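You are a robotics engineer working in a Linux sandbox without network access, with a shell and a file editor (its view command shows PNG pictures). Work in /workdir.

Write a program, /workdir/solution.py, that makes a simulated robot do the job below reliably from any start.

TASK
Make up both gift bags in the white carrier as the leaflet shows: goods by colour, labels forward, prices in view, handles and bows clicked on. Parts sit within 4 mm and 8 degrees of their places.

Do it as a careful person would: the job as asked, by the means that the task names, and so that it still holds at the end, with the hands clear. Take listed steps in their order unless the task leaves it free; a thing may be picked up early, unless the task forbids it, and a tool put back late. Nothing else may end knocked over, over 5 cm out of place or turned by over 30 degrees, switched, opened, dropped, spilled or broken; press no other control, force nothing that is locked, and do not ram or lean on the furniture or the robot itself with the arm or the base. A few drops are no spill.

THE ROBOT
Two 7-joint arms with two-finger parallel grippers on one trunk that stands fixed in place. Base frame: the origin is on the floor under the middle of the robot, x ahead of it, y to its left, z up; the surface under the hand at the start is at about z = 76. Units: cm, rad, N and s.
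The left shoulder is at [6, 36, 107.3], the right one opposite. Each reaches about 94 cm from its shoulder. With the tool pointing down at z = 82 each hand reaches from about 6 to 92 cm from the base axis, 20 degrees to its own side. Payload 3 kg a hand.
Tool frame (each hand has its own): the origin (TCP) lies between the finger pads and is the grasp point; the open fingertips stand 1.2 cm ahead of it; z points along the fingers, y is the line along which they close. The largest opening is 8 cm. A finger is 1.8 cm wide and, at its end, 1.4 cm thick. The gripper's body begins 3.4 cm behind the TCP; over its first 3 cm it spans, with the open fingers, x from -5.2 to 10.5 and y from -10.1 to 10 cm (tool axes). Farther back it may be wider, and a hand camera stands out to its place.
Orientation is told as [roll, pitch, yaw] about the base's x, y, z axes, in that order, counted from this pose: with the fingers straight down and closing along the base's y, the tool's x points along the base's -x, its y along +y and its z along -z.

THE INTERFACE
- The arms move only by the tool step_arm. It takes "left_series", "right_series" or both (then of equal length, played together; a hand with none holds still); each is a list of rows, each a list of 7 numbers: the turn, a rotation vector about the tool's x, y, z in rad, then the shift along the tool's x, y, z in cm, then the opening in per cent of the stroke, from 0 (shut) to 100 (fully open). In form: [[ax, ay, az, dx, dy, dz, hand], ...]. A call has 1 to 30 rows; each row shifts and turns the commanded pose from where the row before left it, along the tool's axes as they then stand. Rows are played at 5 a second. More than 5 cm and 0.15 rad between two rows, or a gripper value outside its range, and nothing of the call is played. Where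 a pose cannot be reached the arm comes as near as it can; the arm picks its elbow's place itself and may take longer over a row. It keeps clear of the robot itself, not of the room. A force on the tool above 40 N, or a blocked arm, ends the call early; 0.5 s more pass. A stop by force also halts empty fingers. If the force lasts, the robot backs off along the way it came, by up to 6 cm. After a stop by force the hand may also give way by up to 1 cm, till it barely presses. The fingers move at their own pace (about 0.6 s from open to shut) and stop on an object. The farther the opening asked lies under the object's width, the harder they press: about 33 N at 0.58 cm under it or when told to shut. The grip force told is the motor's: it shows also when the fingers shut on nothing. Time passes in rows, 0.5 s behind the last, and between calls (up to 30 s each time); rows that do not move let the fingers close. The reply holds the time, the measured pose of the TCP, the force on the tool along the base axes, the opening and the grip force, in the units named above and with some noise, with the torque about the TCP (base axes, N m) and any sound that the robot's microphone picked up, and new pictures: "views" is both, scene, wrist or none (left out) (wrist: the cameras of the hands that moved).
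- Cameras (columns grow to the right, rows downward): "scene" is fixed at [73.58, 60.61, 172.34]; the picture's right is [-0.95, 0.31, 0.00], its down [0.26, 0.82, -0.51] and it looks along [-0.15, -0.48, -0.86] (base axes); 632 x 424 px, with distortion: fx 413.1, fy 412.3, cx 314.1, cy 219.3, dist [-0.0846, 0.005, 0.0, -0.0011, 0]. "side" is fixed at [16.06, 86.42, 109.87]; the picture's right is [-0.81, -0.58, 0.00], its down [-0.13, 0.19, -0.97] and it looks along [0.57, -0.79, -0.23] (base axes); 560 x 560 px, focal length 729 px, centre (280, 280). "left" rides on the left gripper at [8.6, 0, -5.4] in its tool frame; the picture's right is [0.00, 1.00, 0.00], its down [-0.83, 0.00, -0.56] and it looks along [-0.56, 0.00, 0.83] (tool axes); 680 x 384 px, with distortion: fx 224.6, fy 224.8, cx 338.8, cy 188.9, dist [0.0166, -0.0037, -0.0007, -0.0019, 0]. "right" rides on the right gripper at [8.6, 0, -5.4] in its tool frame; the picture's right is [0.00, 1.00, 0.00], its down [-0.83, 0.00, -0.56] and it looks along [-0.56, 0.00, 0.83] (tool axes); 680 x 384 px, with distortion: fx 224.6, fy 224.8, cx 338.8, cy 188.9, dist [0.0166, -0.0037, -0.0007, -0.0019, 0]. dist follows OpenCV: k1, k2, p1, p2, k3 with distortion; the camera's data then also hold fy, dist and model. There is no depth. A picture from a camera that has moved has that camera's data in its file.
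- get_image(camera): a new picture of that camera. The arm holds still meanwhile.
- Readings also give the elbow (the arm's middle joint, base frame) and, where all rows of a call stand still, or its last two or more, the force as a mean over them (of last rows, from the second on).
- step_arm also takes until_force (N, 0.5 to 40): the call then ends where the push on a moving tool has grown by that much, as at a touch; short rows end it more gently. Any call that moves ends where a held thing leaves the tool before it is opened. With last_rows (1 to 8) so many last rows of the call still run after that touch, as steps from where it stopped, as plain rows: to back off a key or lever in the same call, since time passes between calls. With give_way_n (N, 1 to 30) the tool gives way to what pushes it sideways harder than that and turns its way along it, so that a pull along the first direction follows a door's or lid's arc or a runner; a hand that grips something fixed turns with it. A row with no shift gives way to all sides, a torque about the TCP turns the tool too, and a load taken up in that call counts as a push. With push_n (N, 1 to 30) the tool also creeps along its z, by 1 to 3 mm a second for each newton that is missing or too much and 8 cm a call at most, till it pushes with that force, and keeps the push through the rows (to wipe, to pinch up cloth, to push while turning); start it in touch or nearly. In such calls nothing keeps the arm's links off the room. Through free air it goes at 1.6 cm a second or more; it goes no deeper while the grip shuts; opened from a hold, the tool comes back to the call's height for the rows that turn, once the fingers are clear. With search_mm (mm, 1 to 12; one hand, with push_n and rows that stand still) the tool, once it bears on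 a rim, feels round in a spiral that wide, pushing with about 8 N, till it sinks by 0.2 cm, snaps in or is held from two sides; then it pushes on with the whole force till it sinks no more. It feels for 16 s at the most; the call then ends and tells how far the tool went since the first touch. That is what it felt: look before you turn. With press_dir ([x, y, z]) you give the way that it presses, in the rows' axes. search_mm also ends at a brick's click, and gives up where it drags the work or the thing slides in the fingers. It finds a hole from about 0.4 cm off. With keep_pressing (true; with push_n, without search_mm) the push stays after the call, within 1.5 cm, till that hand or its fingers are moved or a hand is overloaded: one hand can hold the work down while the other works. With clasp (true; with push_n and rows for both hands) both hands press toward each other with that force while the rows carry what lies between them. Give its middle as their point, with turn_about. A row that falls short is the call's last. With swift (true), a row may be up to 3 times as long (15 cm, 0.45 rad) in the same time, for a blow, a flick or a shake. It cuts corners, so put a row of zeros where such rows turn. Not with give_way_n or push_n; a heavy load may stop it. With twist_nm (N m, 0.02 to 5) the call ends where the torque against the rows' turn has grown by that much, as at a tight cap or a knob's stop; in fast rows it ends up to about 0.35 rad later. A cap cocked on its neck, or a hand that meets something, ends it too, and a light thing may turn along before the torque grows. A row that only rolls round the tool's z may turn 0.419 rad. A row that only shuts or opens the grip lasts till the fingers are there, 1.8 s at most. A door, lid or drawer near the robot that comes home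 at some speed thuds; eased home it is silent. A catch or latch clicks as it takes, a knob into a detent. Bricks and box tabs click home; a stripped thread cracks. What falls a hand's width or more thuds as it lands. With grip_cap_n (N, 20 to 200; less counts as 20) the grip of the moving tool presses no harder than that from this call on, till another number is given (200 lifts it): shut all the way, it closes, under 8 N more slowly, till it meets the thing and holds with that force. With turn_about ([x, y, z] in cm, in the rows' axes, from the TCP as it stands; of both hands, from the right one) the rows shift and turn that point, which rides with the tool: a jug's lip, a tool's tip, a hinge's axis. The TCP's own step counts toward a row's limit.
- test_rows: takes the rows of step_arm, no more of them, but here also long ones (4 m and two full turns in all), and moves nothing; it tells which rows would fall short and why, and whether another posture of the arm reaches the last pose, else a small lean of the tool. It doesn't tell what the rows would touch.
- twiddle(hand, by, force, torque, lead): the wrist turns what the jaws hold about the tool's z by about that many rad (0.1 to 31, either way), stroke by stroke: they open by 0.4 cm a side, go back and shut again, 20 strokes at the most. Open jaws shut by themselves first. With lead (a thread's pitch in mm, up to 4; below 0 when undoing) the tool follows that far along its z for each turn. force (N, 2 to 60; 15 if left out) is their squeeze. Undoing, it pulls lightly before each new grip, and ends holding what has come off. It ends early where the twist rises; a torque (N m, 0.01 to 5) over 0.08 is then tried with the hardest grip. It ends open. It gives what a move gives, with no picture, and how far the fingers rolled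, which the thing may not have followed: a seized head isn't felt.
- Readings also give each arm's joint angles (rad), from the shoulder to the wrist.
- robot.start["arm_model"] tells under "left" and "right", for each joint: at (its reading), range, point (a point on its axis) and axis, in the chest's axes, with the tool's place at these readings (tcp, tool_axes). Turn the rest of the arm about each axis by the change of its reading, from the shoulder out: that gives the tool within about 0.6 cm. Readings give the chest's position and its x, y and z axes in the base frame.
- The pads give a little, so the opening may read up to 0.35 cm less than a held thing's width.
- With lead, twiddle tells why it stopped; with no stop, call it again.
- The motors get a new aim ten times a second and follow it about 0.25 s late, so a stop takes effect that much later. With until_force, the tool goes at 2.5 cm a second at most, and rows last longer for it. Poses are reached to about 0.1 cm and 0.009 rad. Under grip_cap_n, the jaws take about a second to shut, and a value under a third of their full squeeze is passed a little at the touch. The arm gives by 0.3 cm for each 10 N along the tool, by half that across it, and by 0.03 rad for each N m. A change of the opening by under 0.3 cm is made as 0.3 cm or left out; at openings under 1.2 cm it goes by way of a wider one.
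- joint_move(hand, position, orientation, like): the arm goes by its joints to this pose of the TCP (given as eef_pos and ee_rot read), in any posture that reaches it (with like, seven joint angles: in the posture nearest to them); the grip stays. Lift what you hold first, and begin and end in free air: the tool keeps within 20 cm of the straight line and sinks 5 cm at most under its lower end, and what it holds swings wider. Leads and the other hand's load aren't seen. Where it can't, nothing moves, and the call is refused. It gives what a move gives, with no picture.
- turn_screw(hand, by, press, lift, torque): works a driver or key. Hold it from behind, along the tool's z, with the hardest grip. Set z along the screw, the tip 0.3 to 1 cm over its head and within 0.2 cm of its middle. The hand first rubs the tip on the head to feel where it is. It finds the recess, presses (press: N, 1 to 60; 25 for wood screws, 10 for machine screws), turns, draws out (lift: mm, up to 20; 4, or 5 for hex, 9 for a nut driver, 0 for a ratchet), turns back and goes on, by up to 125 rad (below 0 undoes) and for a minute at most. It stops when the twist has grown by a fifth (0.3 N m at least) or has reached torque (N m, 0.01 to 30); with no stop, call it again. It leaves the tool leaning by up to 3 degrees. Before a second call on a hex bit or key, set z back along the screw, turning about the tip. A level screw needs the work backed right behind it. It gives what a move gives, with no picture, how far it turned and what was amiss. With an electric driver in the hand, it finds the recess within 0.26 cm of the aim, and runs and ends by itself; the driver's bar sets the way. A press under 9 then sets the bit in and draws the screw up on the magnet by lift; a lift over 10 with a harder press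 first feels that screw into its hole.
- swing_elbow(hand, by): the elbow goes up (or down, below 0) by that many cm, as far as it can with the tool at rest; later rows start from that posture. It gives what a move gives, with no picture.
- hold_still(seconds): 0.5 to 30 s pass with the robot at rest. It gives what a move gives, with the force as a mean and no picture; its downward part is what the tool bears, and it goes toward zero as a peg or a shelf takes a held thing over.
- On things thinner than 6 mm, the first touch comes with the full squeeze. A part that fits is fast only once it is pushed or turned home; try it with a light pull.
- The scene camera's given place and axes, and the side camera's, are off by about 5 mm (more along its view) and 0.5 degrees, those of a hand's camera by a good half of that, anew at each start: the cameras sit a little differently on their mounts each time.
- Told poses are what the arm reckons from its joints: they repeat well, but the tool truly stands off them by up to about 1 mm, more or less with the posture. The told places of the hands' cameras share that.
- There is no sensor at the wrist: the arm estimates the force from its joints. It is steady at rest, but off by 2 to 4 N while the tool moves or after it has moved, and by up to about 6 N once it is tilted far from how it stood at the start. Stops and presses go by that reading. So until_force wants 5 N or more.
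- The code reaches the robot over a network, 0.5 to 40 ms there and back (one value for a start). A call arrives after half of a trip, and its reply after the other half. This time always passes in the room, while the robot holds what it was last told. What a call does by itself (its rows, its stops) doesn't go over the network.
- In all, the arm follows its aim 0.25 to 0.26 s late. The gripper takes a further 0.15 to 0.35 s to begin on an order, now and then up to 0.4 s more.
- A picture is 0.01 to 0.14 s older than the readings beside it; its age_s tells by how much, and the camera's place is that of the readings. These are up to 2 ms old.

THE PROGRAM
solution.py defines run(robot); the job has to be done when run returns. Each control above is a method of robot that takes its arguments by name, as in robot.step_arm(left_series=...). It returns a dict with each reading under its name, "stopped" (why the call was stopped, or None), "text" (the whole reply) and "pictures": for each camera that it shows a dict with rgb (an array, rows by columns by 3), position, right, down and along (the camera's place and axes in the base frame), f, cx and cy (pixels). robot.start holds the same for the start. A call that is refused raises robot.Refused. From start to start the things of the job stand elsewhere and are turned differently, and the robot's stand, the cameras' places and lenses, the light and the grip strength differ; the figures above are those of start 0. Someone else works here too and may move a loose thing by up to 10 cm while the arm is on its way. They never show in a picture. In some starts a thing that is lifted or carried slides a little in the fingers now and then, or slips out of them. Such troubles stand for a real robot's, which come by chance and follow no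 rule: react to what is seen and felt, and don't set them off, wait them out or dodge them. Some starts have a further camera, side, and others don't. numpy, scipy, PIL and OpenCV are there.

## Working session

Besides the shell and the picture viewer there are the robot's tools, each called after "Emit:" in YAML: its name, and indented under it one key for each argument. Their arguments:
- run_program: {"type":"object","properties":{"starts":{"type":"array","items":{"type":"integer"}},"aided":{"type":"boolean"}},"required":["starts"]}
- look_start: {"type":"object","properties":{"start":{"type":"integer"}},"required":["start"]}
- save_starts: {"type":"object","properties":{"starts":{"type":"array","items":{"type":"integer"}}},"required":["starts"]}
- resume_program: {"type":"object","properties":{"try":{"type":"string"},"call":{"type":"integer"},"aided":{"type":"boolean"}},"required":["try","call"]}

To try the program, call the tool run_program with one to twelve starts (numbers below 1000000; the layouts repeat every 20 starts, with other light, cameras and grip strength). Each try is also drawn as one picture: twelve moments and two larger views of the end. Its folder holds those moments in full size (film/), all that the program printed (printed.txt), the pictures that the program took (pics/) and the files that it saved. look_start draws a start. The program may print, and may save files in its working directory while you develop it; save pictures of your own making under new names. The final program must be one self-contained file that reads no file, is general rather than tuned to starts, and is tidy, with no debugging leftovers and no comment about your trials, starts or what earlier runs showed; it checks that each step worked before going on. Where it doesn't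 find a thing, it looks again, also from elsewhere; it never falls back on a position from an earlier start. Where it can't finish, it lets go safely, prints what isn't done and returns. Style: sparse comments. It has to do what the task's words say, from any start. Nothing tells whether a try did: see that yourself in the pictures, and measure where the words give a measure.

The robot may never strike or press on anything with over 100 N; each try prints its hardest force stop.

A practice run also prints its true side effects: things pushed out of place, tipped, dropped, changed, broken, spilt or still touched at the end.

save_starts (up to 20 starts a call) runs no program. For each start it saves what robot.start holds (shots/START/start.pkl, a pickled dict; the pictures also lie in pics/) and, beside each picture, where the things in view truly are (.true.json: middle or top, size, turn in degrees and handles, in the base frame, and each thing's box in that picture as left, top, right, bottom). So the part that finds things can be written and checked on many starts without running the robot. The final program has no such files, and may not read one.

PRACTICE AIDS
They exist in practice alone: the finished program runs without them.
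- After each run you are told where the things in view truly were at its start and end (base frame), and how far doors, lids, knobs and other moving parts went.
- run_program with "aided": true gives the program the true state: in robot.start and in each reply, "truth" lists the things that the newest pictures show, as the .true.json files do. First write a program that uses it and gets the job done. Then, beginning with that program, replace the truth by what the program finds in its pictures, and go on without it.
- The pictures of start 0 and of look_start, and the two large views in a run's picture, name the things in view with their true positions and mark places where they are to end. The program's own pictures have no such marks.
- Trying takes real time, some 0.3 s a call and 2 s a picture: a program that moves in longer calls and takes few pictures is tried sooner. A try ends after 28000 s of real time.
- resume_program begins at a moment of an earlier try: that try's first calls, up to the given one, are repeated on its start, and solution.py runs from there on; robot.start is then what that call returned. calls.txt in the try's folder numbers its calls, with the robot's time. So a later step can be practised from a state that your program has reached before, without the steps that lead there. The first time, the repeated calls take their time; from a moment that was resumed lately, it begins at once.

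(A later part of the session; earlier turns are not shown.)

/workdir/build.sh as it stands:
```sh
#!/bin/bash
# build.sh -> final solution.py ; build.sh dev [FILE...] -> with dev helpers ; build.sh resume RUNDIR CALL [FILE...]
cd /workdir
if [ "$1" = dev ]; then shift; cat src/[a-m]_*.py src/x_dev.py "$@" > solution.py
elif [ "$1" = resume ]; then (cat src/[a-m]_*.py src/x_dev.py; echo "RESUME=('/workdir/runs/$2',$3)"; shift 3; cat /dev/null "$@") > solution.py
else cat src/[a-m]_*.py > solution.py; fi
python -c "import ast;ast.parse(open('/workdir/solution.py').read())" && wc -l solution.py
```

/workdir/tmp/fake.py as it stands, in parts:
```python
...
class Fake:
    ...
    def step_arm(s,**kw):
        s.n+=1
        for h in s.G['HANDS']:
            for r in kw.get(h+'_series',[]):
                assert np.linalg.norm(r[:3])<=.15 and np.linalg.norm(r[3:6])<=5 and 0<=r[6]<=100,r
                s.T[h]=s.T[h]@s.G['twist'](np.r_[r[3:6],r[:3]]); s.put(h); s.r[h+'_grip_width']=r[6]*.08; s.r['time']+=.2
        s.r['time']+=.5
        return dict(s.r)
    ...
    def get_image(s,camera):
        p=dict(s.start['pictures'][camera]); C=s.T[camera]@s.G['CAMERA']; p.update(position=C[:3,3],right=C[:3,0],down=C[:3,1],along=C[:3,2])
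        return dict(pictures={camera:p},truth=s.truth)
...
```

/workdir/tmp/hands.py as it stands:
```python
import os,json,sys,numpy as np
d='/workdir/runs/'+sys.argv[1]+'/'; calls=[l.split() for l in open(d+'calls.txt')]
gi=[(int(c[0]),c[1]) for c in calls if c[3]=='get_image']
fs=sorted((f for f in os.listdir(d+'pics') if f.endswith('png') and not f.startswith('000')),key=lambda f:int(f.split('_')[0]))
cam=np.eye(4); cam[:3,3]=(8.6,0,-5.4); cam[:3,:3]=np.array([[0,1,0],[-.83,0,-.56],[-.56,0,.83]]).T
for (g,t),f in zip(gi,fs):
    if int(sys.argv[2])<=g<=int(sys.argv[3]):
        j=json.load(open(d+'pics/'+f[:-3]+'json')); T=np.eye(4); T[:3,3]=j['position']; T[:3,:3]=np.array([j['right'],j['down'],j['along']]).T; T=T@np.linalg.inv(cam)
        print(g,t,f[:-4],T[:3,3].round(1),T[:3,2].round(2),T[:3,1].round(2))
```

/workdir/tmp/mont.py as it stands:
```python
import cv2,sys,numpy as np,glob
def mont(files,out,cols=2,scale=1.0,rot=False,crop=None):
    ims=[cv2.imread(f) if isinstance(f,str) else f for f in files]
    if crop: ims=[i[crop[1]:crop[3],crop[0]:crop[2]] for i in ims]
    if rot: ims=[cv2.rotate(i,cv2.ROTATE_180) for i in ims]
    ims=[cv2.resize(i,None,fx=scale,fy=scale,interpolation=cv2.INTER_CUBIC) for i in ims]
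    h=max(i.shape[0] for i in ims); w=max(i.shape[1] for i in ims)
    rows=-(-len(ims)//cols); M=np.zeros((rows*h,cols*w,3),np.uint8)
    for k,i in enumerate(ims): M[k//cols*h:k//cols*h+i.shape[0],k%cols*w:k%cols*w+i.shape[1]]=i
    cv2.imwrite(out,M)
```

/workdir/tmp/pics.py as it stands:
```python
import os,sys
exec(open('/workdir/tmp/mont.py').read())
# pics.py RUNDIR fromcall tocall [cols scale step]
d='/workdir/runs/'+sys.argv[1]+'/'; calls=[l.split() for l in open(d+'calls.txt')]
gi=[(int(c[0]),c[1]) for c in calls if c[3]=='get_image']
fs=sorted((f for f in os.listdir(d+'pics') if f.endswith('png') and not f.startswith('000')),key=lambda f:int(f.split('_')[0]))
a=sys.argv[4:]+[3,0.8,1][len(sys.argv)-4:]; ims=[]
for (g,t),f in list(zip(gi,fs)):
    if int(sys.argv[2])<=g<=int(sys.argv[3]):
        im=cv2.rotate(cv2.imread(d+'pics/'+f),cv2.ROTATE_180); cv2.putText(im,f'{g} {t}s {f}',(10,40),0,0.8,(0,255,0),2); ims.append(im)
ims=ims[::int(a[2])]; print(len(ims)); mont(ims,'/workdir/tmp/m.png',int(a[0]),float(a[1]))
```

View /workdir/tmp/m.png

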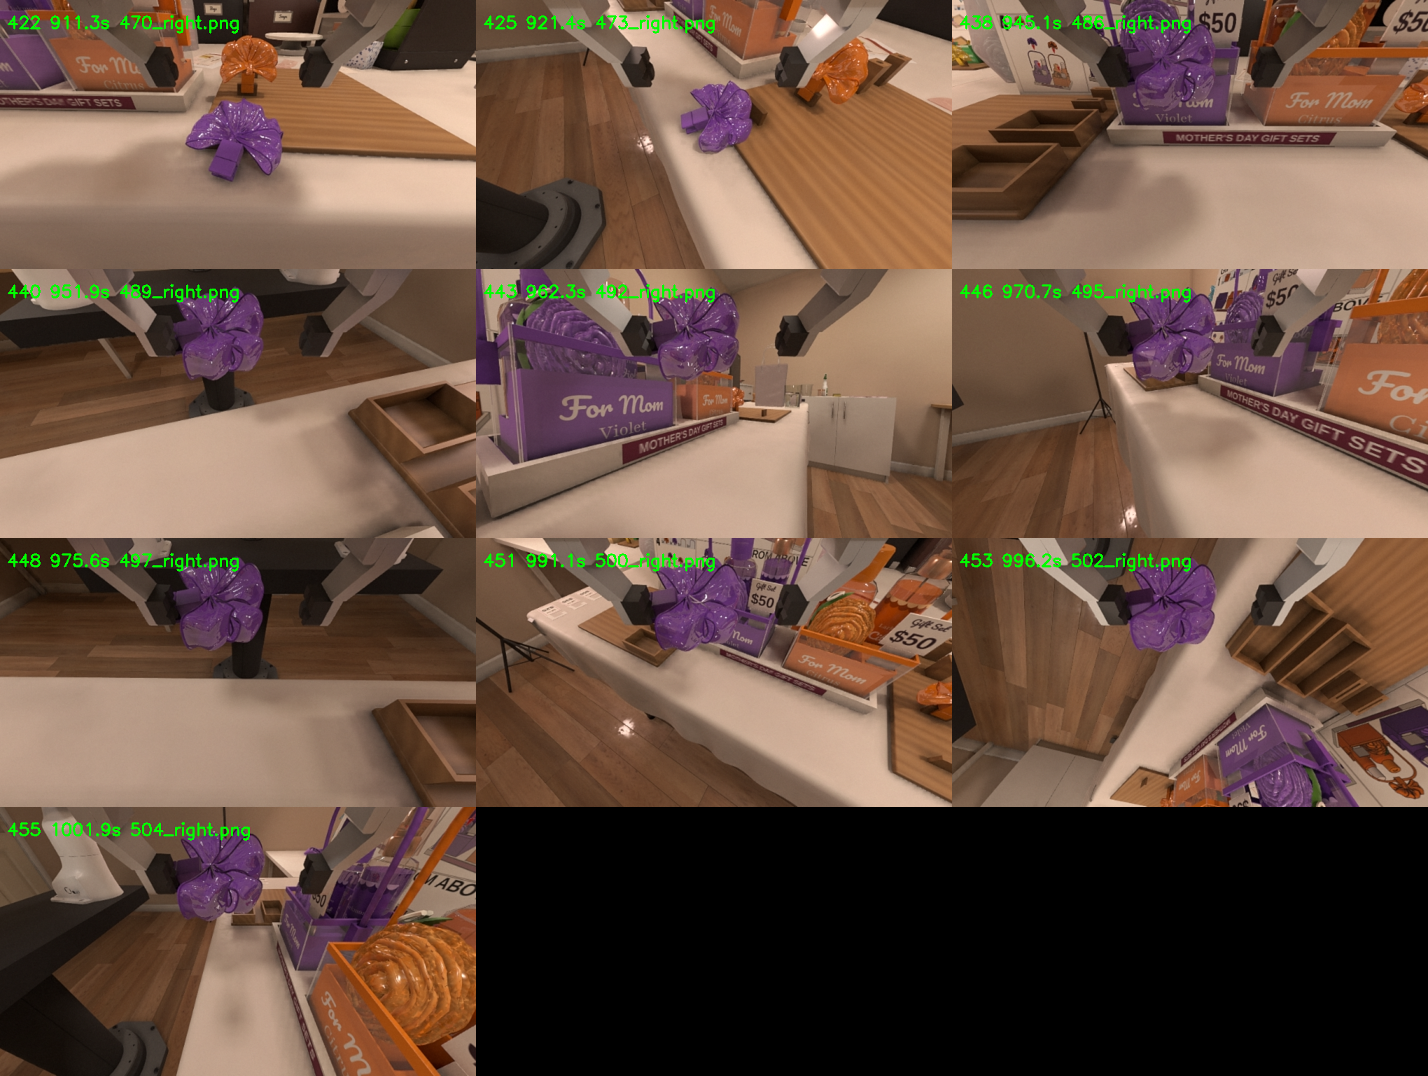

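```bash
cd /workdir && cat > solution.py <<'EOF'
import numpy as np
from scipy.spatial.transform import Rotation
def run(robot):
    r = robot.start
    def go(d, w, n=1, **k):
        nonlocal r
        R = Rotation.from_euler("xyz", r["right_ee_rot"]).as_matrix() @ np.diag([-1., 1, -1])
        r = robot.step_arm(right_series=[[0, 0, 0, *(R.T @ np.array(d, float) / n).tolist(), w / 0.08]] * n, **k)
        print(r['time'], 'ask %.2f' % w, 'w', r['right_grip_width'], 'g', r['right_grasp_force'], r['right_eef_pos'], r['right_ft_force'], r['stopped'])
    w = r['right_grip_width']; print(w, r['right_grasp_force'])
    while r['right_grasp_force'] < 8 and w > 3:
        w -= 0.4; go((0, 0, 0), w)
    robot.get_image(camera='right')
    go((0, 0, 4), w, 4); robot.get_image(camera='right')
    go((0, 10, 0), w, 4); go((0, -10, 0), w, 4); robot.get_image(camera='right')
    go((0, 0, -4), w, 8, until_force=6)
    go((0, 0, 0), 8, 2); go((0, 0, 6), 8, 5); robot.get_image(camera='right')
EOF
```

```text
(no output)
```

Emit:
resume_program:
  try: "037_start218"
  call: 428
  aided: true

```text
start 218: the program ran to its end; ended at 944 s after 14 calls; force stops 0; side effects: none; picture: runs/038_start218/film.png
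truly, at the start (base frame, cm): white bag carrier middle [73.9, -11.0, 77.2], turned -90.0 degrees; purple gift tote middle [77.4, 27.7, 81.5], turned -90.0 degrees; violet shower gel middle [62.6, -53.0, 85.3], turned -93.0 degrees; violet body mist middle [75.9, -44.8, 86.5], turned 146.0 degrees; purple rose pouf middle [63.7, 22.7, 81.4], turned -175.0 degrees; price flag middle [75.7, 12.0, 81.5], turned -90.0 degrees; orange gift tote middle [63.5, 34.7, 81.5], turned -90.0 degrees; citrus shower gel middle [74.0, -53.2, 85.3], turned 131.0 degrees; citrus body mist middle [63.0, -44.5, 86.5], turned -93.0 degrees; orange rose pouf middle [61.5, 5.1, 80.6], turned 78.0 degrees; price flag middle [81.2, 12.0, 81.5], turned -90.0 degrees; purple tote handle middle [81.1, -44.4, 85.0], turned -93.0 degrees; purple clip bow middle [59.3, -34.4, 78.0], turned 71.0 degrees; orange tote handle middle [86.6, -44.7, 85.0], turned -93.0 degrees; orange clip bow middle [71.6, -35.8, 80.9], turned -93.0 degrees; bag board middle [70.5, 21.5, 77.5], turned -90.0 degrees
truly, at the end (base frame, cm): white bag carrier middle [73.9, -11.0, 77.2], turned -90.0 degrees; purple gift tote middle [74.0, -2.3, 81.7], turned -90.0 degrees; violet shower gel middle [76.7, 0.4, 85.9], turned -89.0 degrees; violet body mist middle [76.6, -6.1, 87.1], turned -91.0 degrees; purple rose pouf middle [71.4, -0.4, 86.1], turned -90.0 degrees; price flag middle [69.3, -24.1, 86.2], turned -91.0 degrees; orange gift tote middle [73.8, -19.7, 81.7], turned -90.0 degrees; citrus shower gel middle [76.5, -17.0, 85.9], turned -90.0 degrees; citrus body mist middle [76.3, -23.4, 87.1], turned -89.0 degrees; orange rose pouf middle [71.1, -17.8, 86.1], turned -93.0 degrees; price flag middle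 [69.6, -6.7, 86.2], turned -90.0 degrees; purple tote handle middle [74.0, -2.3, 91.8], turned -90.0 degrees; purple clip bow middle [59.0, -34.2, 77.9], turned 71.0 degrees; orange tote handle middle [73.8, -19.7, 91.8], turned -90.0 degrees; orange clip bow middle [71.6, -35.8, 80.9], turned -93.0 degrees; bottle board middle [74.1, -44.1, 78.4], turned -92.0 degrees
7.99 0.0
927.4 ask 7.59 w 7.6 g 0.0 [58.19, -35.93, 78.01] [-0.1, -0.4, 2.3] None
928.5 ask 7.19 w 7.2 g 0.0 [58.19, -35.93, 78.01] [-0.2, -0.3, 2.3] None
934.0 ask 6.79 w 6.8 g 0.1 [58.19, -35.93, 78.01] [-0.2, -0.2, 2.3] None
935.1 ask 6.39 w 6.23 g 21.6 [58.2, -35.93, 77.99] [0.1, -0.3, 3.9] stopped in row 1 (right hand): the held thing left the tool; the commanded pose is now the measured one
936.4 ask 6.39 w 6.43 g 0.0 [58.16, -35.92, 81.94] [-0.5, 1.8, -0.9] None
937.7 ask 6.39 w 6.43 g 0.0 [58.24, -25.98, 81.99] [-3.0, -1.0, -2.5] None
939.0 ask 6.39 w 6.43 g 0.1 [58.23, -36.01, 82.03] [-2.2, 0.9, -0.4] None
941.2 ask 6.39 w 6.43 g 0.1 [58.3, -35.94, 78.81] [-2.6, 1.0, 1.5] stopped in row 8 (right hand): the force on the tool changed by as much as was asked; the commanded pose now lies on the row's line, as far along as the tool got
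942.5 ask 8.00 w 7.99 g 0.0 [58.22, -35.97, 78.81] [-1.8, 1.2, 0.2] None
944.0 ask 8.00 w 7.99 g 0.0 [58.22, -35.94, 84.83] [-2.1, 0.2, 1.1] None
```

```bash
cd /workdir && cat > solution.py <<'EOF'
import numpy as np
from scipy.spatial.transform import Rotation
def run(robot):
    r = robot.start
    def go(d, w, n=1, say=True, **k):
        nonlocal r
        R = Rotation.from_euler("xyz", r["right_ee_rot"]).as_matrix() @ np.diag([-1., 1, -1])
        r = robot.step_arm(right_series=[[0, 0, 0, *(R.T @ np.array(d, float) / n).tolist(), w / 0.08]] * n, **k)
        if say: print(r['time'], 'ask %.2f' % w, 'w', r['right_grip_width'], 'g', r['right_grasp_force'], r['right_eef_pos'][2], str(r['stopped'])[:50])
    def bow(tag):
        t = robot.get_image(camera='right')['truth']
        print('   ', tag, [(x['centre'], x['yaw'], x['tilt']) for x in t if x['name'] == 'purple clip bow'])
    for w, k in ((6.0, {}), (5.6, {}), (0, dict(grip_cap_n=20)), (0, dict(grip_cap_n=200))):
        go((0, 0, 0), w, 3, **k); go((0, 0, 0), w, 3)
        go((0, 0, 3), w, 4); bow('lifted')
        go((0, 0, -3), w, 6, False)
        go((0, 0, 0), 8, 2, False); go((0, 0, 3), 8, 5, False); bow('released'); go((0, 0, -3), 8, 6, False)
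EOF
```

```text
(no output)
```

Emit:
resume_program:
  try: "037_start218"
  call: 428
  aided: true

```text
start 218: the program ran to its end; ended at 968 s after 36 calls; force stops 0; side effects: bottle board is still touched; picture: runs/039_start218/film.png
truly, at the start (base frame, cm): white bag carrier middle [73.9, -11.0, 77.2], turned -90.0 degrees; purple gift tote middle [77.4, 27.7, 81.5], turned -90.0 degrees; violet shower gel middle [62.6, -53.0, 85.3], turned -93.0 degrees; violet body mist middle [75.9, -44.8, 86.5], turned 146.0 degrees; purple rose pouf middle [63.7, 22.7, 81.4], turned -175.0 degrees; price flag middle [75.7, 12.0, 81.5], turned -90.0 degrees; orange gift tote middle [63.5, 34.7, 81.5], turned -90.0 degrees; citrus shower gel middle [74.0, -53.2, 85.3], turned 131.0 degrees; citrus body mist middle [63.0, -44.5, 86.5], turned -93.0 degrees; orange rose pouf middle [61.5, 5.1, 80.6], turned 78.0 degrees; price flag middle [81.2, 12.0, 81.5], turned -90.0 degrees; purple tote handle middle [81.1, -44.4, 85.0], turned -93.0 degrees; purple clip bow middle [59.3, -34.4, 78.0], turned 71.0 degrees; orange tote handle middle [86.6, -44.7, 85.0], turned -93.0 degrees; orange clip bow middle [71.6, -35.8, 80.9], turned -93.0 degrees; bag board middle [70.5, 21.5, 77.5], turned -90.0 degrees
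truly, at the end (base frame, cm): white bag carrier middle [73.9, -11.0, 77.2], turned -90.0 degrees; purple gift tote middle [74.0, -2.3, 81.7], turned -90.0 degrees; violet shower gel middle [76.7, 0.4, 85.9], turned -89.0 degrees; violet body mist middle [76.6, -6.1, 87.1], turned -91.0 degrees; purple rose pouf middle [71.4, -0.4, 86.1], turned -90.0 degrees; price flag middle [69.3, -24.1, 86.2], turned -91.0 degrees; orange gift tote middle [73.8, -19.7, 81.7], turned -90.0 degrees; citrus shower gel middle [76.5, -17.0, 85.9], turned -90.0 degrees; citrus body mist middle [76.3, -23.4, 87.1], turned -89.0 degrees; orange rose pouf middle [71.1, -17.8, 86.1], turned -93.0 degrees; price flag middle [69.6, -6.7, 86.2], turned -90.0 degrees; purple tote handle middle [74.0, -2.3, 91.8], turned -90.0 degrees; purple clip bow middle [59.4, -34.2, 78.1], turned 81.0 degrees; orange tote handle middle [73.8, -19.7, 91.8], turned -90.0 degrees; orange clip bow middle [71.1, -35.5, 80.9], turned -93.0 degrees; bottle board middle [73.5, -43.8, 78.4], turned -93.0 degrees
927.8 ask 6.00 w 6.05 g 1.7 78.01 None
928.9 ask 6.00 w 6.05 g 1.8 78.01 None
930.2 ask 6.00 w 6.05 g 1.6 80.93 None
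    lifted [([59.2, -34.3, 80.9], 72.0, 67)]
    released [([59.1, -34.1, 78.0], 72.0, 67)]
938.1 ask 5.60 w 5.65 g 3.1 77.91 None
939.2 ask 5.60 w 5.65 g 3.7 77.91 None
940.5 ask 5.60 w 5.65 g 3.4 80.85 None
    lifted [([59.2, -34.1, 80.9], 74.0, 67)]
    released [([59.2, -34.1, 78.0], 74.0, 67)]
948.6 ask 0.00 w 5.6 g 16.0 77.88 None
949.7 ask 0.00 w 4.79 g 15.7 77.91 None
951.0 ask 0.00 w 4.63 g 17.4 80.8 None
    lifted [([59.1, -34.3, 80.9], 76.0, 67)]
    released [([59.1, -34.3, 78.0], 76.0, 67)]
959.5 ask 0.00 w 4.48 g 30.3 77.91 None
960.5 ask 0.00 w 4.48 g 29.3 77.91 None
961.9 ask 0.00 w 4.48 g 29.4 80.68 None
    lifted [([59.0, -34.3, 80.9], 81.0, 65)]
    released [([59.4, -34.2, 78.1], 81.0, 80)]
```

```bash
cd /workdir
./build.sh; python tmp/hands.py 037_start219 440 560 | cut -c1-75 | awk 'NR%1==0' | head -60
```

```text
2385 solution.py
440 982.1 488_left [79.3  3.9 97.9] [ 0.25 -0.01 -0.97] [-0.01 -1.    0.  ]
442 987.4 490_left [ 70.   31.9 106.1] [ 0.09 -0.33 -0.94] [0.97 0.25 0.  ]
445 997.2 493_left [75.6  3.3 99.9] [ 0.   -0.07 -1.  ] [ 1.   -0.01  0.  ]
447 1001.9 495_left [77.6  3.3 97.3] [ 0.25 -0.01 -0.97] [-0.01 -1.    0.  
450 1012.4 498_left [70.1 -6.2 96.5] [ 0.32  0.52 -0.79] [-0.86  0.51 -0.01
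452 1016.3 501_left [ 47.6   3.5 105.4] [ 0.35 -0.   -0.94] [ 0.  1. -0.]
454 1019.9 503_left [ 72.7  14.6 106. ] [ 0.1  -0.36 -0.93] [0.97 0.25 0.  
456 1023.1 505_left [ 77.    4.1 100.6] [ 0.   -0.07 -1.  ] [ 1.   -0.01  0
458 1028.0 507_left [79.1  3.9 98.2] [ 0.25 -0.   -0.97] [-0. -1.  0.]
461 1037.9 510_left [ 60.6 -12.3  94.2] [ 0.4   0.39 -0.83] [-0.7   0.71 -0
463 1044.3 512_left [ 73.9  15.6 106.9] [ 0.1  -0.36 -0.93] [0.97 0.25 0.  
465 1050.2 514_left [ 60.6 -12.3  94.2] [ 0.4   0.39 -0.83] [-0.7   0.71 -0
470 1064.9 519_left [76.1  3.6 99.7] [-0.   -0.07 -1.  ] [ 1.    0.01 -0.  
472 1069.6 521_left [78.2  3.6 97.2] [ 0.24 -0.   -0.97] [ 0. -1.  0.]
475 1080.3 525_left [70.6 -6.  96.4] [ 0.31  0.53 -0.79] [-0.87  0.5  -0.  
477 1084.4 527_left [ 48.1   3.6 105.4] [ 0.34  0.   -0.94] [-0.01  1.   -0
479 1088.0 529_left [ 73.   14.9 105.9] [ 0.1  -0.36 -0.93] [ 0.96  0.27 -0
481 1091.3 531_left [ 77.5   4.5 100.5] [ 0.   -0.07 -1.  ] [1.   0.01 0.  
483 1096.2 533_left [79.6  4.3 98. ] [ 0.25 -0.01 -0.97] [ 0.   -1.    0.01
486 1106.1 536_left [ 61.2 -12.1  94.1] [ 0.39  0.39 -0.83] [-0.71  0.71 -0
488 1112.5 538_left [ 74.2  16.  106.8] [ 0.1  -0.36 -0.93] [0.96 0.26 0.  
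490 1118.4 540_left [ 61.2 -12.1  94.1] [ 0.4   0.39 -0.83] [-0.71  0.7  -0
495 1133.9 546_left [76.1  3.6 99.8] [ 0.   -0.07 -1.  ] [1. 0. 0.]
497 1138.6 548_left [78.1  3.5 97.3] [ 0.25  0.   -0.97] [ 0.01 -1.    0.  
500 1149.1 551_left [70.7 -6.  96.5] [ 0.3   0.53 -0.79] [-0.87  0.5  -0.  
502 1153.2 553_left [ 48.1   3.5 105.4] [ 0.34 -0.   -0.94] [-0.01  1.   -0
504 1156.8 555_left [ 73.1  14.9 106. ] [ 0.1  -0.36 -0.92] [ 0.96  0.26 -0
506 1160.0 557_left [ 77.5   4.4 100.6] [ 0.   -0.07 -1.  ] [1.   0.01 0.  
508 1164.9 559_left [79.6  4.3 98.1] [ 0.24 -0.   -0.97] [ 0. -1.  0.]
511 1174.9 562_left [ 61.3 -12.   94.2] [ 0.39  0.4  -0.83] [-0.71  0.7   0
513 1181.2 564_left [ 74.4  16.  106.8] [ 0.1  -0.36 -0.93] [0.97 0.26 0.  
515 1187.1 566_left [ 61.3 -12.1  94.2] [ 0.4   0.39 -0.83] [-0.71  0.71 -0
520 1201.9 572_left [76.1  3.7 99.7] [-0.   -0.07 -1.  ] [ 1.  0. -0.]
522 1206.5 574_left [78.   3.6 97.2] [ 0.24 -0.   -0.97] [ 0. -1.  0.]
525 1217.0 577_left [70.5 -6.  96.4] [ 0.3   0.53 -0.79] [-0.87  0.5   0.  
527 1221.0 579_left [ 48.1   3.6 105.4] [ 0.34 -0.   -0.94] [-0.01  1.   -0
529 1224.6 581_left [ 73.   14.9 105.9] [ 0.1  -0.37 -0.92] [ 0.97  0.26 -0
531 1227.8 583_left [ 77.4   4.5 100.4] [-0.   -0.07 -1.  ] [ 1.    0.01 -0
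533 1232.6 585_left [79.6  4.3 98. ] [ 0.24 -0.   -0.97] [ 0.   -1.    0.01
536 1242.5 588_left [ 61.1 -12.1  94.1] [ 0.39  0.39 -0.83] [-0.71  0.71 -0
538 1248.7 590_left [ 74.3  16.  106.6] [ 0.1  -0.36 -0.93] [0.96 0.26 0.  
540 1254.6 592_left [ 61.2 -12.1  94.1] [ 0.39  0.39 -0.83] [-0.71  0.71 -0
545 1269.1 598_left [76.   3.6 99.6] [ 0.   -0.07 -1.  ] [1. 0. 0.]
547 1273.7 600_left [78.   3.5 97.2] [ 0.24 -0.   -0.97] [ 0. -1.  0.]
550 1284.3 603_left [70.6 -6.1 96.3] [ 0.31  0.53 -0.79] [-0.87  0.5   0.  
552 1288.3 605_left [ 48.    3.5 105.3] [ 0.34 -0.   -0.94] [-0.  1. -0.]
554 1291.9 607_left [ 73.   14.9 105.8] [ 0.1  -0.36 -0.93] [0.97 0.26 0.01
556 1295.0 609_left [ 77.4   4.5 100.4] [ 0.   -0.07 -1.  ] [1. 0. 0.]
558 1299.9 611_left [79.5  4.2 97.9] [ 0.25 -0.   -0.97] [ 0. -1.  0.]
```

View /workdir/runs/037_start219/film.png

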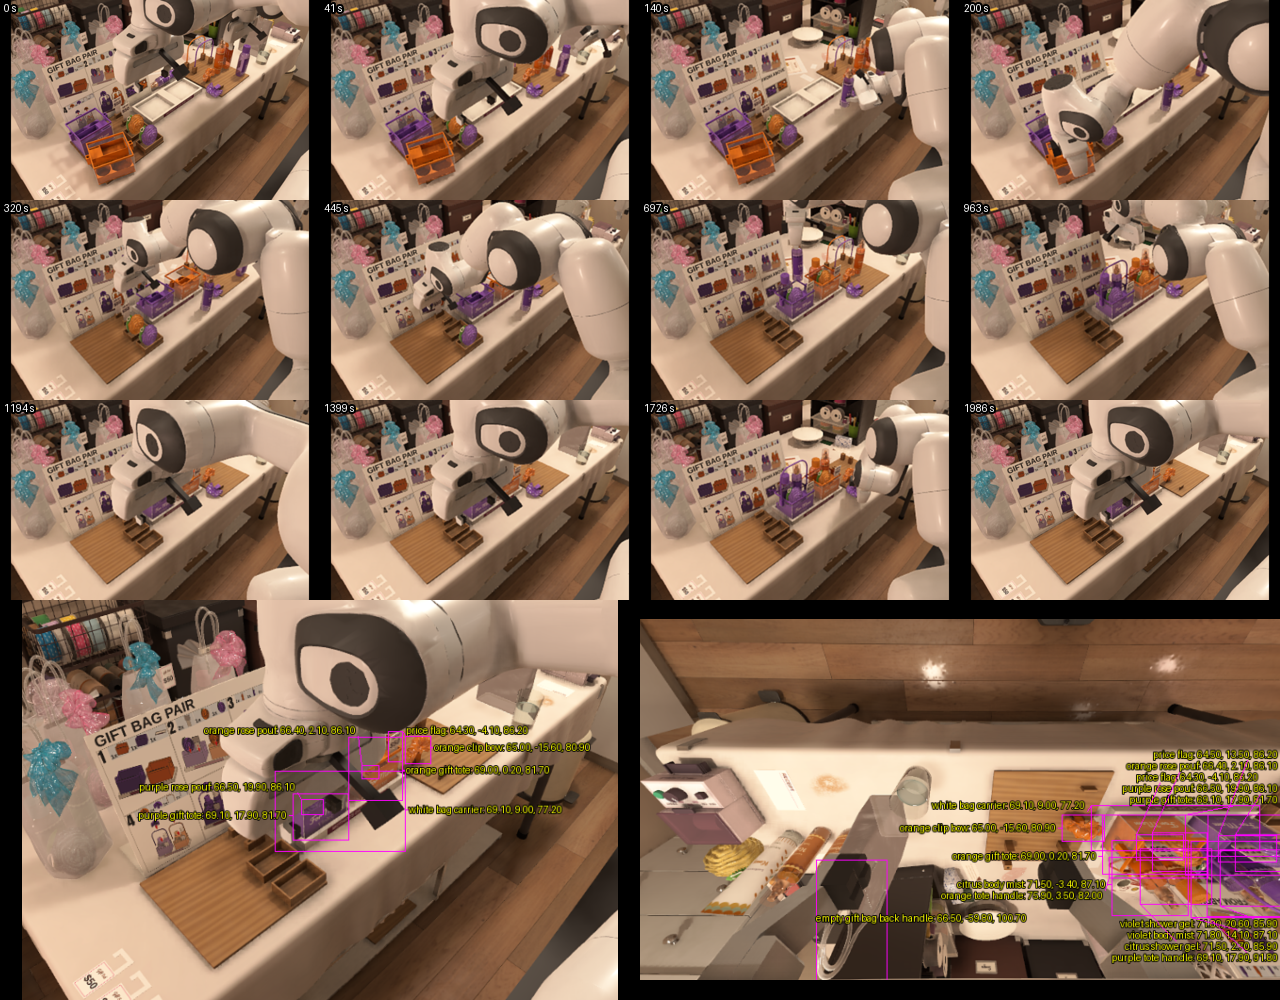

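```bash
cd /workdir && python tmp/hands.py 037_start219 405 440 | cut -c1-90; sed -n 410,440p runs/037_start219/calls.txt | tr '\n' ';'; python tmp/pics.py 037_start219 412 447 3 0.68
```

```text
405 906.6 452_left [ 52.1  46.4 102.4] [ 0.25 -0.18 -0.95] [ 0.59  0.81 -0.  ]
407 909.0 454_left [ 66.4  40.5 105.6] [-0.16  0.2  -0.97] [ 0.79  0.62 -0.  ]
409 912.8 456_left [47.  26.6 99.5] [ 0.49  0.02 -0.87] [-0.04  1.   -0.  ]
411 916.6 458_left [ 71.1  24.8 106. ] [-0.39 -0.03 -0.92] [-0.34  0.94  0.11]
413 920.2 460_left [ 53.3  10.4 101.9] [ 0.26  0.21 -0.94] [-0.64  0.77 -0.  ]
415 923.2 462_left [ 67.9   7.9 104.1] [-0.34  0.   -0.94] [ 0.01  1.   -0.  ]
417 926.0 464_left [ 50.4   9.8 101. ] [ 0.27 -0.23 -0.93] [ 0.64  0.77 -0.  ]
419 928.6 466_left [ 62.5  29.9 109.7] [-0.27 -0.36 -0.89] [ 0.17  0.89 -0.41]
422 933.6 469_right [ 66.3 -40.8 105.6] [-0.16 -0.2  -0.96] [-0.78  0.63 -0.  ]
424 938.2 471_right [ 47.1 -26.7  99.5] [ 0.49 -0.03 -0.87] [ 0.05  1.   -0.  ]
426 941.2 473_right [ 53.6 -10.5 101.8] [ 0.26 -0.22 -0.94] [ 0.64  0.77 -0.  ]
428 944.8 475_right [ 50.6 -10.  100.9] [ 0.27  0.22 -0.94] [-0.63  0.77  0.  ]
430 947.4 477_right [ 62.7 -30.1 109.7] [-0.26  0.36 -0.89] [-0.16  0.9   0.41]
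433 962.8 481_left [ 77.2   4.2 100.4] [ 0.01 -0.07 -1.  ] [ 1.   -0.01  0.01]
435 968.1 483_left [ 76.9   4.  100.4] [ 0.07 -0.01 -1.  ] [ 0.01  1.   -0.01]
437 972.2 485_left [ 60.7 -12.2  94. ] [ 0.4   0.39 -0.83] [-0.7   0.71 -0.  ]
440 982.1 488_left [79.3  3.9 97.9] [ 0.25 -0.01 -0.97] [-0.01 -1.    0.  ]
410 916.6 s step_arm;411 916.6 s get_image;412 920.2 s step_arm;413 920.2 s get_image;414 923.2 s step_arm;415 923.2 s get_image;416 926.0 s step_arm;417 926.0 s get_image;418 928.6 s step_arm;419 928.6 s get_image;420 930.8 s step_arm;421 933.6 s step_arm;422 933.6 s get_image;423 938.2 s step_arm;424 938.2 s get_image;425 941.2 s step_arm;426 941.2 s get_image;427 944.8 s step_arm;428 944.8 s get_image;429 947.4 s step_arm;430 947.4 s get_image;431 950.4 s step_arm;432 962.8 s step_arm;433 962.8 s get_image;434 968.1 s step_arm;435 968.1 s get_image;436 972.2 s step_arm;437 972.2 s get_image;438 979.1 s step_arm;439 982.1 s step_arm;440 982.1 s get_image;16
```

View /workdir/tmp/m.png

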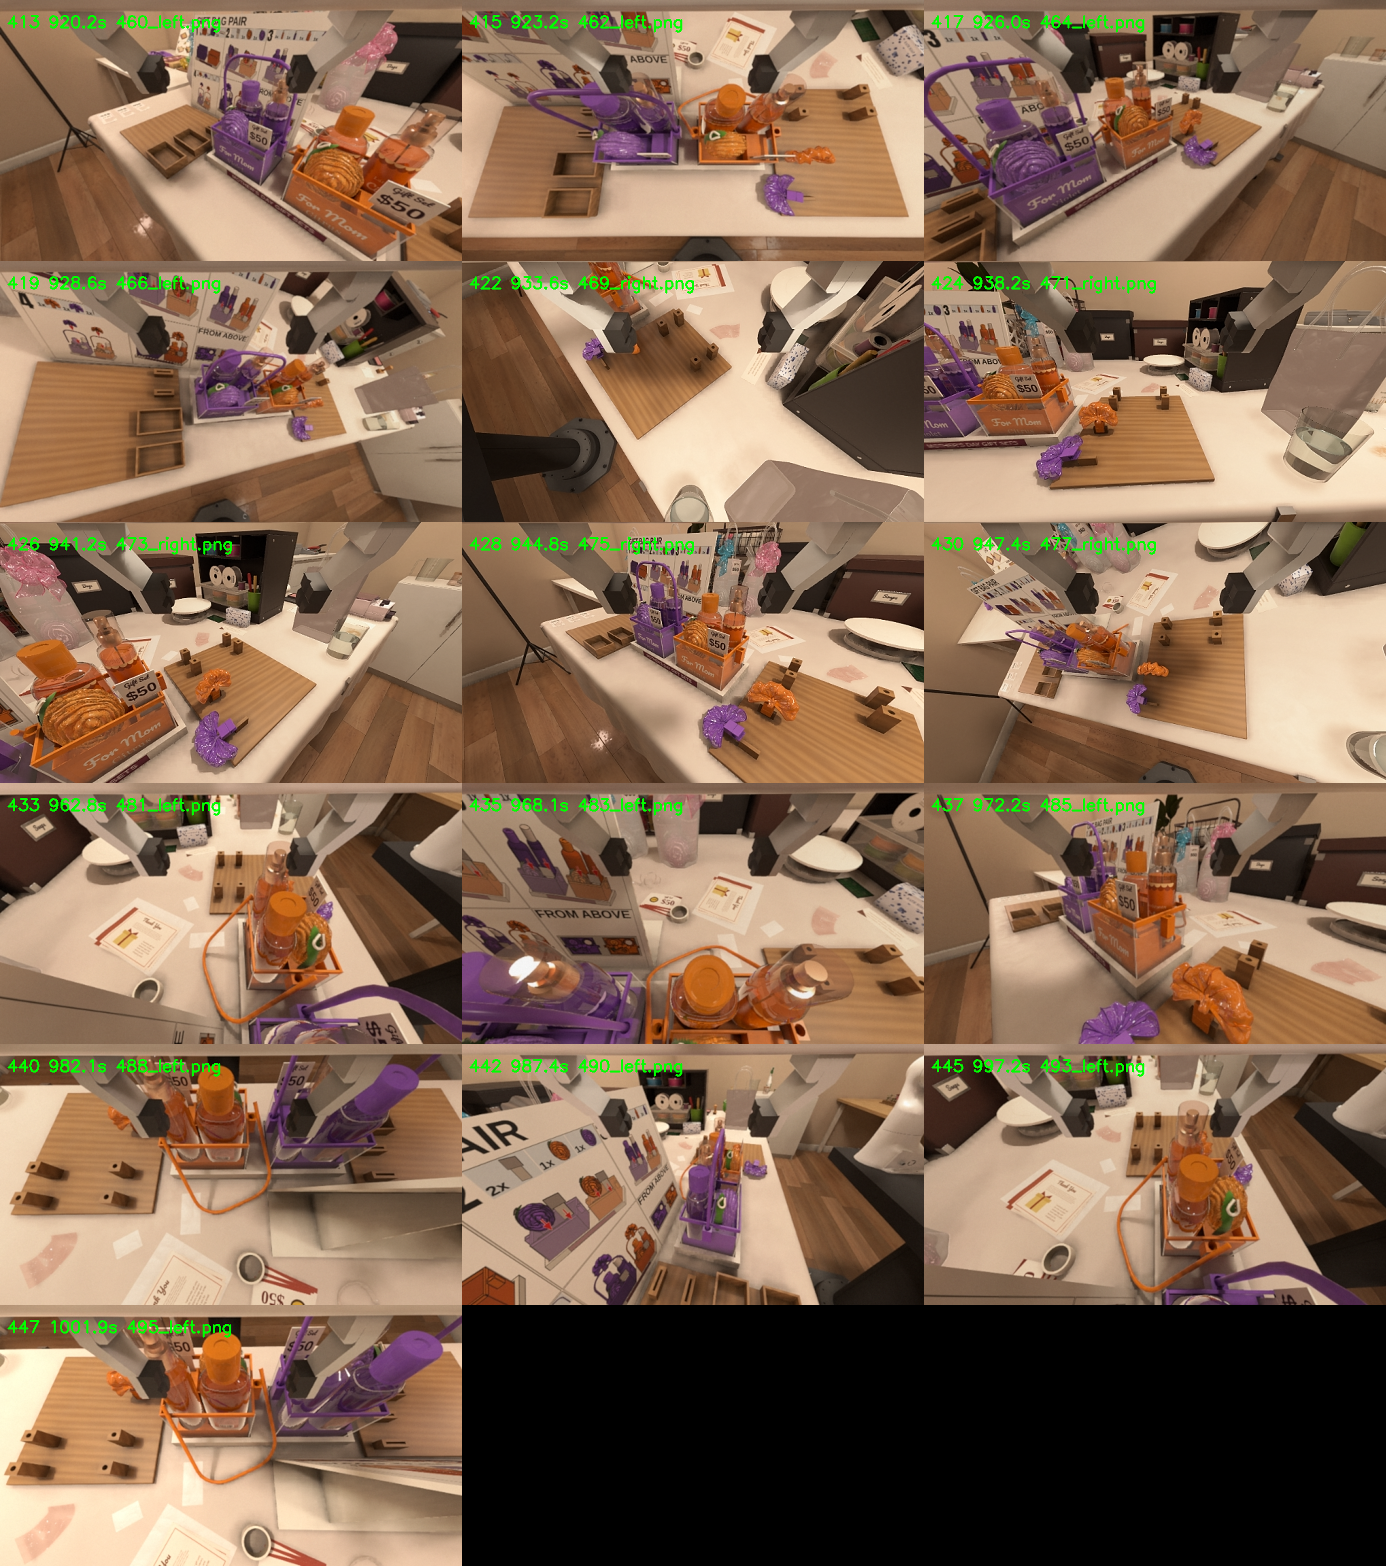

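```bash
cd /workdir && python tmp/hands.py 037_start219 368 404 | cut -c1-90; sed -n 372,402p runs/037_start219/calls.txt | tr '\n' ';'; cat tmp/mc.py; grep -n "def handle_shape" -A14 src/c_parts.py; grep -n "def fingers" -B2 -A22 src/c_parts.py; cat src/x_adopt.py
```

```text
377 840.0 422_left [ 76.9  30.9 110. ] [-0.17 -0.3  -0.94] [ 0.87 -0.5   0.  ]
378 840.0 423_right [ 69.   14.9 104.6] [-0.    0.5  -0.86] [-1.   -0.01 -0.  ]
381 848.6 426_right [ 80.2 -23.6  98.6] [-0.  0. -1.] [-1.  0.  0.]
393 870.4 439_right [ 63.4 -14.2 102.9] [ 0.07  0.01 -1.  ] [-0.26  0.97 -0.  ]
395 875.6 441_right [ 80.4 -28.8  98.6] [-0.09  0.33 -0.94] [-0.97 -0.26 -0.  ]
397 882.2 443_right [ 67.7   2.7 103.6] [ 0.29 -0.51 -0.81] [-0.87 -0.5   0.  ]
399 889.0 445_right [ 80.4 -28.9  98.5] [-0.09  0.33 -0.94] [-0.96 -0.26  0.  ]
402 898.0 448_right [57.3 -6.1 85.4] [ 0.91 -0.24 -0.34] [-0.26 -0.97  0.  ]
372 832.3 s step_arm;373 834.5 s step_arm;374 836.7 s step_arm;375 838.0 s step_arm;376 840.0 s step_arm;377 840.0 s get_image;378 840.0 s get_image;379 845.2 s step_arm;380 848.6 s step_arm;381 848.6 s get_image;382 849.8 s step_arm;383 851.7 s step_arm;384 853.4 s step_arm;385 854.8 s step_arm;386 856.7 s step_arm;387 859.5 s step_arm;388 860.7 s step_arm;389 861.8 s step_arm;390 862.9 s step_arm;391 866.7 s step_arm;392 870.4 s step_arm;393 870.4 s get_image;394 875.6 s step_arm;395 875.6 s get_image;396 882.2 s step_arm;397 882.2 s get_image;398 889.0 s step_arm;399 889.0 s get_image;400 896.0 s step_arm;401 898.0 s step_arm;402 898.0 s get_image;# mc.py KIND N LAYOUT.. : share of random lying poses near the source that have a plan
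import sys
ARG=sys.argv[1:]; __name__='x'
exec(open('tmp/plan.py').read())
kind,N=ARG[0],int(ARG[1]); tot={}
for s in map(int,ARG[2:]):
    rig,by=world(s); rng=np.random.default_rng(s); out=[]; t0=time.time(); done=False
    for k in ('tote','flag','pouf','gel','mist','handle','bow'):
        for c in (('orange','purple') if k in('tote','flag','pouf') else COLOURS):
            p=by[c+' '+k]; goal=by['carrier'].pose@POCKETS[COLOURS.index(c)] if k=='tote' else by[c+(' handle' if k=='bow' else ' tote')].pose@SEAT[k]
            if k==kind:
                src=p.middle; sp=rig.space(rig.left,p,alone=True); n=0
                for _ in range(3000):
                    if n>=N: break
                    f=rng.random()**2*0.6; xy=src[:2]*(1-f)+f*goal[:2,3]+rng.normal(size=2)*(7 if k in BOTTLES+('handle',) else 3.5)
                    tip=turn(EX,rng.choice([1,-1])*{'bow':82,'pouf':85}.get(k,90)) if k!='mist' else turn(EX,90)
                    T=tip@frame(-p.shape.middle); T=shift(0,0,-apply(T,p.shape.corners)[:,2].min())@T
                    h=ground(rig,np.array([[*xy,TABLE]]))[0]; h=TABLE if np.isnan(h) else h
                    T=upright(*xy,h,rng.random()*360)@T
                    if xy[0]<rig.brink+1 or sp.room(moved(T,(0,0,0.3)),p.shape)<0.05: continue
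                    n+=1; p.pose=T; st=plan(rig,p,goal); r='none' if st is None else st.action+('' if st.action!='rest' else '%.0f'%st.grasp.width)
                    if st is None and k in BOTTLES:
                        keep=[(t,t.pose) for t in rig.known(p) if t.kind in BOTTLES]
                        for t,_ in keep: t.pose=by[t.colour+' tote'].pose@SEAT[t.kind]
                        st=plan(rig,p,goal); r='none' if st is None else 'late '+st.action
                        for t,P in keep: t.pose=P
                    if r in('none','drag'): out.append("%s%s%d(%d,%d,%d)%s"%(c[0],r,np.isfinite(Plan(rig,p,goal,(),1).now).sum(),*xy,heading(T[:2,2]),'' if st is None else '->%d,%d'%tuple(apply(st.pose,p.shape.middle)[:2])))
                    tot[r]=tot.get(r,0)+1
            p.pose=goal
    print(s,'%.0fs'%(time.time()-t0),'carrier',by['carrier'].pose[:2,3].round(),'e',rig.brink,' '.join(out),flush=True)
print(kind,tot)
51:def handle_shape():
52-    arc = [(2.6 + 4.5 * np.cos(a), 0, 11.6 + 4.5 * np.sin(a)) for a in np.linspace(0, np.pi / 2, 9)]
53-    half = np.array([(7.1, 0, 0)] + arc)
54-    line = np.vstack([half, half[::-1] * (-1, 1, 1)])
55-    return Shape([rod(a, b, 0.3, TINT) for a, b in zip(line, line[1:])], step=0.4)
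56-
57-
58-def gel_shape():
59-    prints = [Print(colour + " gel", 0.1, 11.8, wrapped(3.3, 2.25), colour) for colour in COLOURS]
60-    return Shape([lathe([(1.82, 13.9), (1.82, 16.85), (1.7, 17)], TINT),
61-                  lathe([(2.6, 0.2), (3.15, 1.1), (3.2, 2.0), (3.2, 11.2), (2.7, 12.7)], TINT, squash=0.675),
62-                  lathe([(2.7, 0), (3.3, 1), (3.3, 12), (2, 13.9)], CLEAR, 16, 0.69)],
63-                 prints=prints + [Print("gel back", 0.1, 7.8, wrapped(-3.3, -2.25))])
64-
65-
18-
19-@lru_cache(None)
20:def fingers(opening):
21-    levels = ((0.9, 1.4, 1.2), (1.0, 1.55, -0.7), (1.05, 2.6, -2.6), (1.05, 2.6, -3.5))
22-    return Shape([Solid([(x, side * (opening / 2 + y), z) for half, thick, z in levels
23-                         for x in (-half, half) for y in (0, thick)], BULK) for side in (-1, 1)], step=0.4)
24-
25-
26-def oblong(xs, ys, z):
27-    return [(xs[0], ys[0], z), (xs[1], ys[0], z), (xs[1], ys[1], z), (xs[0], ys[1], z)]
28-
29-
30-def tote_shape():
31-    solids = [box((-6.45, 6.45), (-5.35, 5.35), (0, 0.2), TINT), box((-6.15, 6.15), (-5.05, 0.05), (0.2, 7), TINT),
32-              box((-6.15, 6.15), (0, 5.05), (0.2, 3.5), TINT)]
33-    octagon = [(x - 2.6, y + 2.62, 3.5) for x, y in ((3.4, 1.15), (2.15, 2.4), (-2.15, 2.4), (-3.4, 1.15),
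34-                                                     (-3.4, -1.15), (-2.15, -2.4), (2.15, -2.4), (3.4, -1.15))]
35-    marks = [mark(corners, EZ) for corners in (octagon, ring(3.65, 2.6, 3.5, 2.4, 40), oblong((2.75, 6.05), (-4.6, -4.2), 7),
36-                                               oblong((-6.1, 2.35), (-5, -0.25), 7))]
37-    for s in (-1, 1):
38-        for zs, look in (((8.85, 9.5), TINT), ((0.2, 8.85), CLEAR)):
39-            solids += [box((s * 6.15, s * 6.45), (-5.35, 5.35), zs, look), box((-6.45, 6.45), (s * 5.05, s * 5.35), zs, look)]
40-        solids.append(box((s * 6.44, s * 7.8), (-0.78, 0.78), (5.7, 9.15), TINT))
41-        marks.append(mark(ring(s * 7.1, 0, 9.15, 0.45, 10), EZ))
42-    return Shape(solids, marks)

# start in the middle of the job: totes, flags and poufs count as placed
_work, _find2, STOCK = work, find, [True]
def find(thing, views, others, *a, **k):
    if STOCK[0] and thing.kind in ('carrier', 'tote', 'flag', 'pouf'):
        C = upright(*CARRIER)
        tote = C @ POCKETS[COLOURS.index(thing.colour) if thing.colour else sum(t.kind == 'flag' for t in others)]
        thing.put(C if thing.kind == 'carrier' else tote if thing.kind == 'tote' else tote @ SEAT[thing.kind])
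        return True
    return _find2(thing, views, others, *a, **k)
def work(rig, todo):
    STOCK[0] = False
    rig.things.remove([t for t in rig.things if t.kind == 'tray'][0])
    for task in todo:
        for p in task.parts:
            if p.pose is not None and task.host.pose is not None and within(p, task.host.pose @ task.seat, 2, 181):
                p.lodge(task.host, task.seat); p.placed = p.faced = True; note('adopted', p.name)
    for t in rig.things:
        if t.name in ADRIFT: t.adrift = True
    _work(rig, [t for t in todo if t.stage < 3 or t.parts[0].name in ONLY])
CARRIER, ADRIFT, ONLY = (77.45, 4.4, 76, -90), ('purple gel',), ('purple gel',)
```

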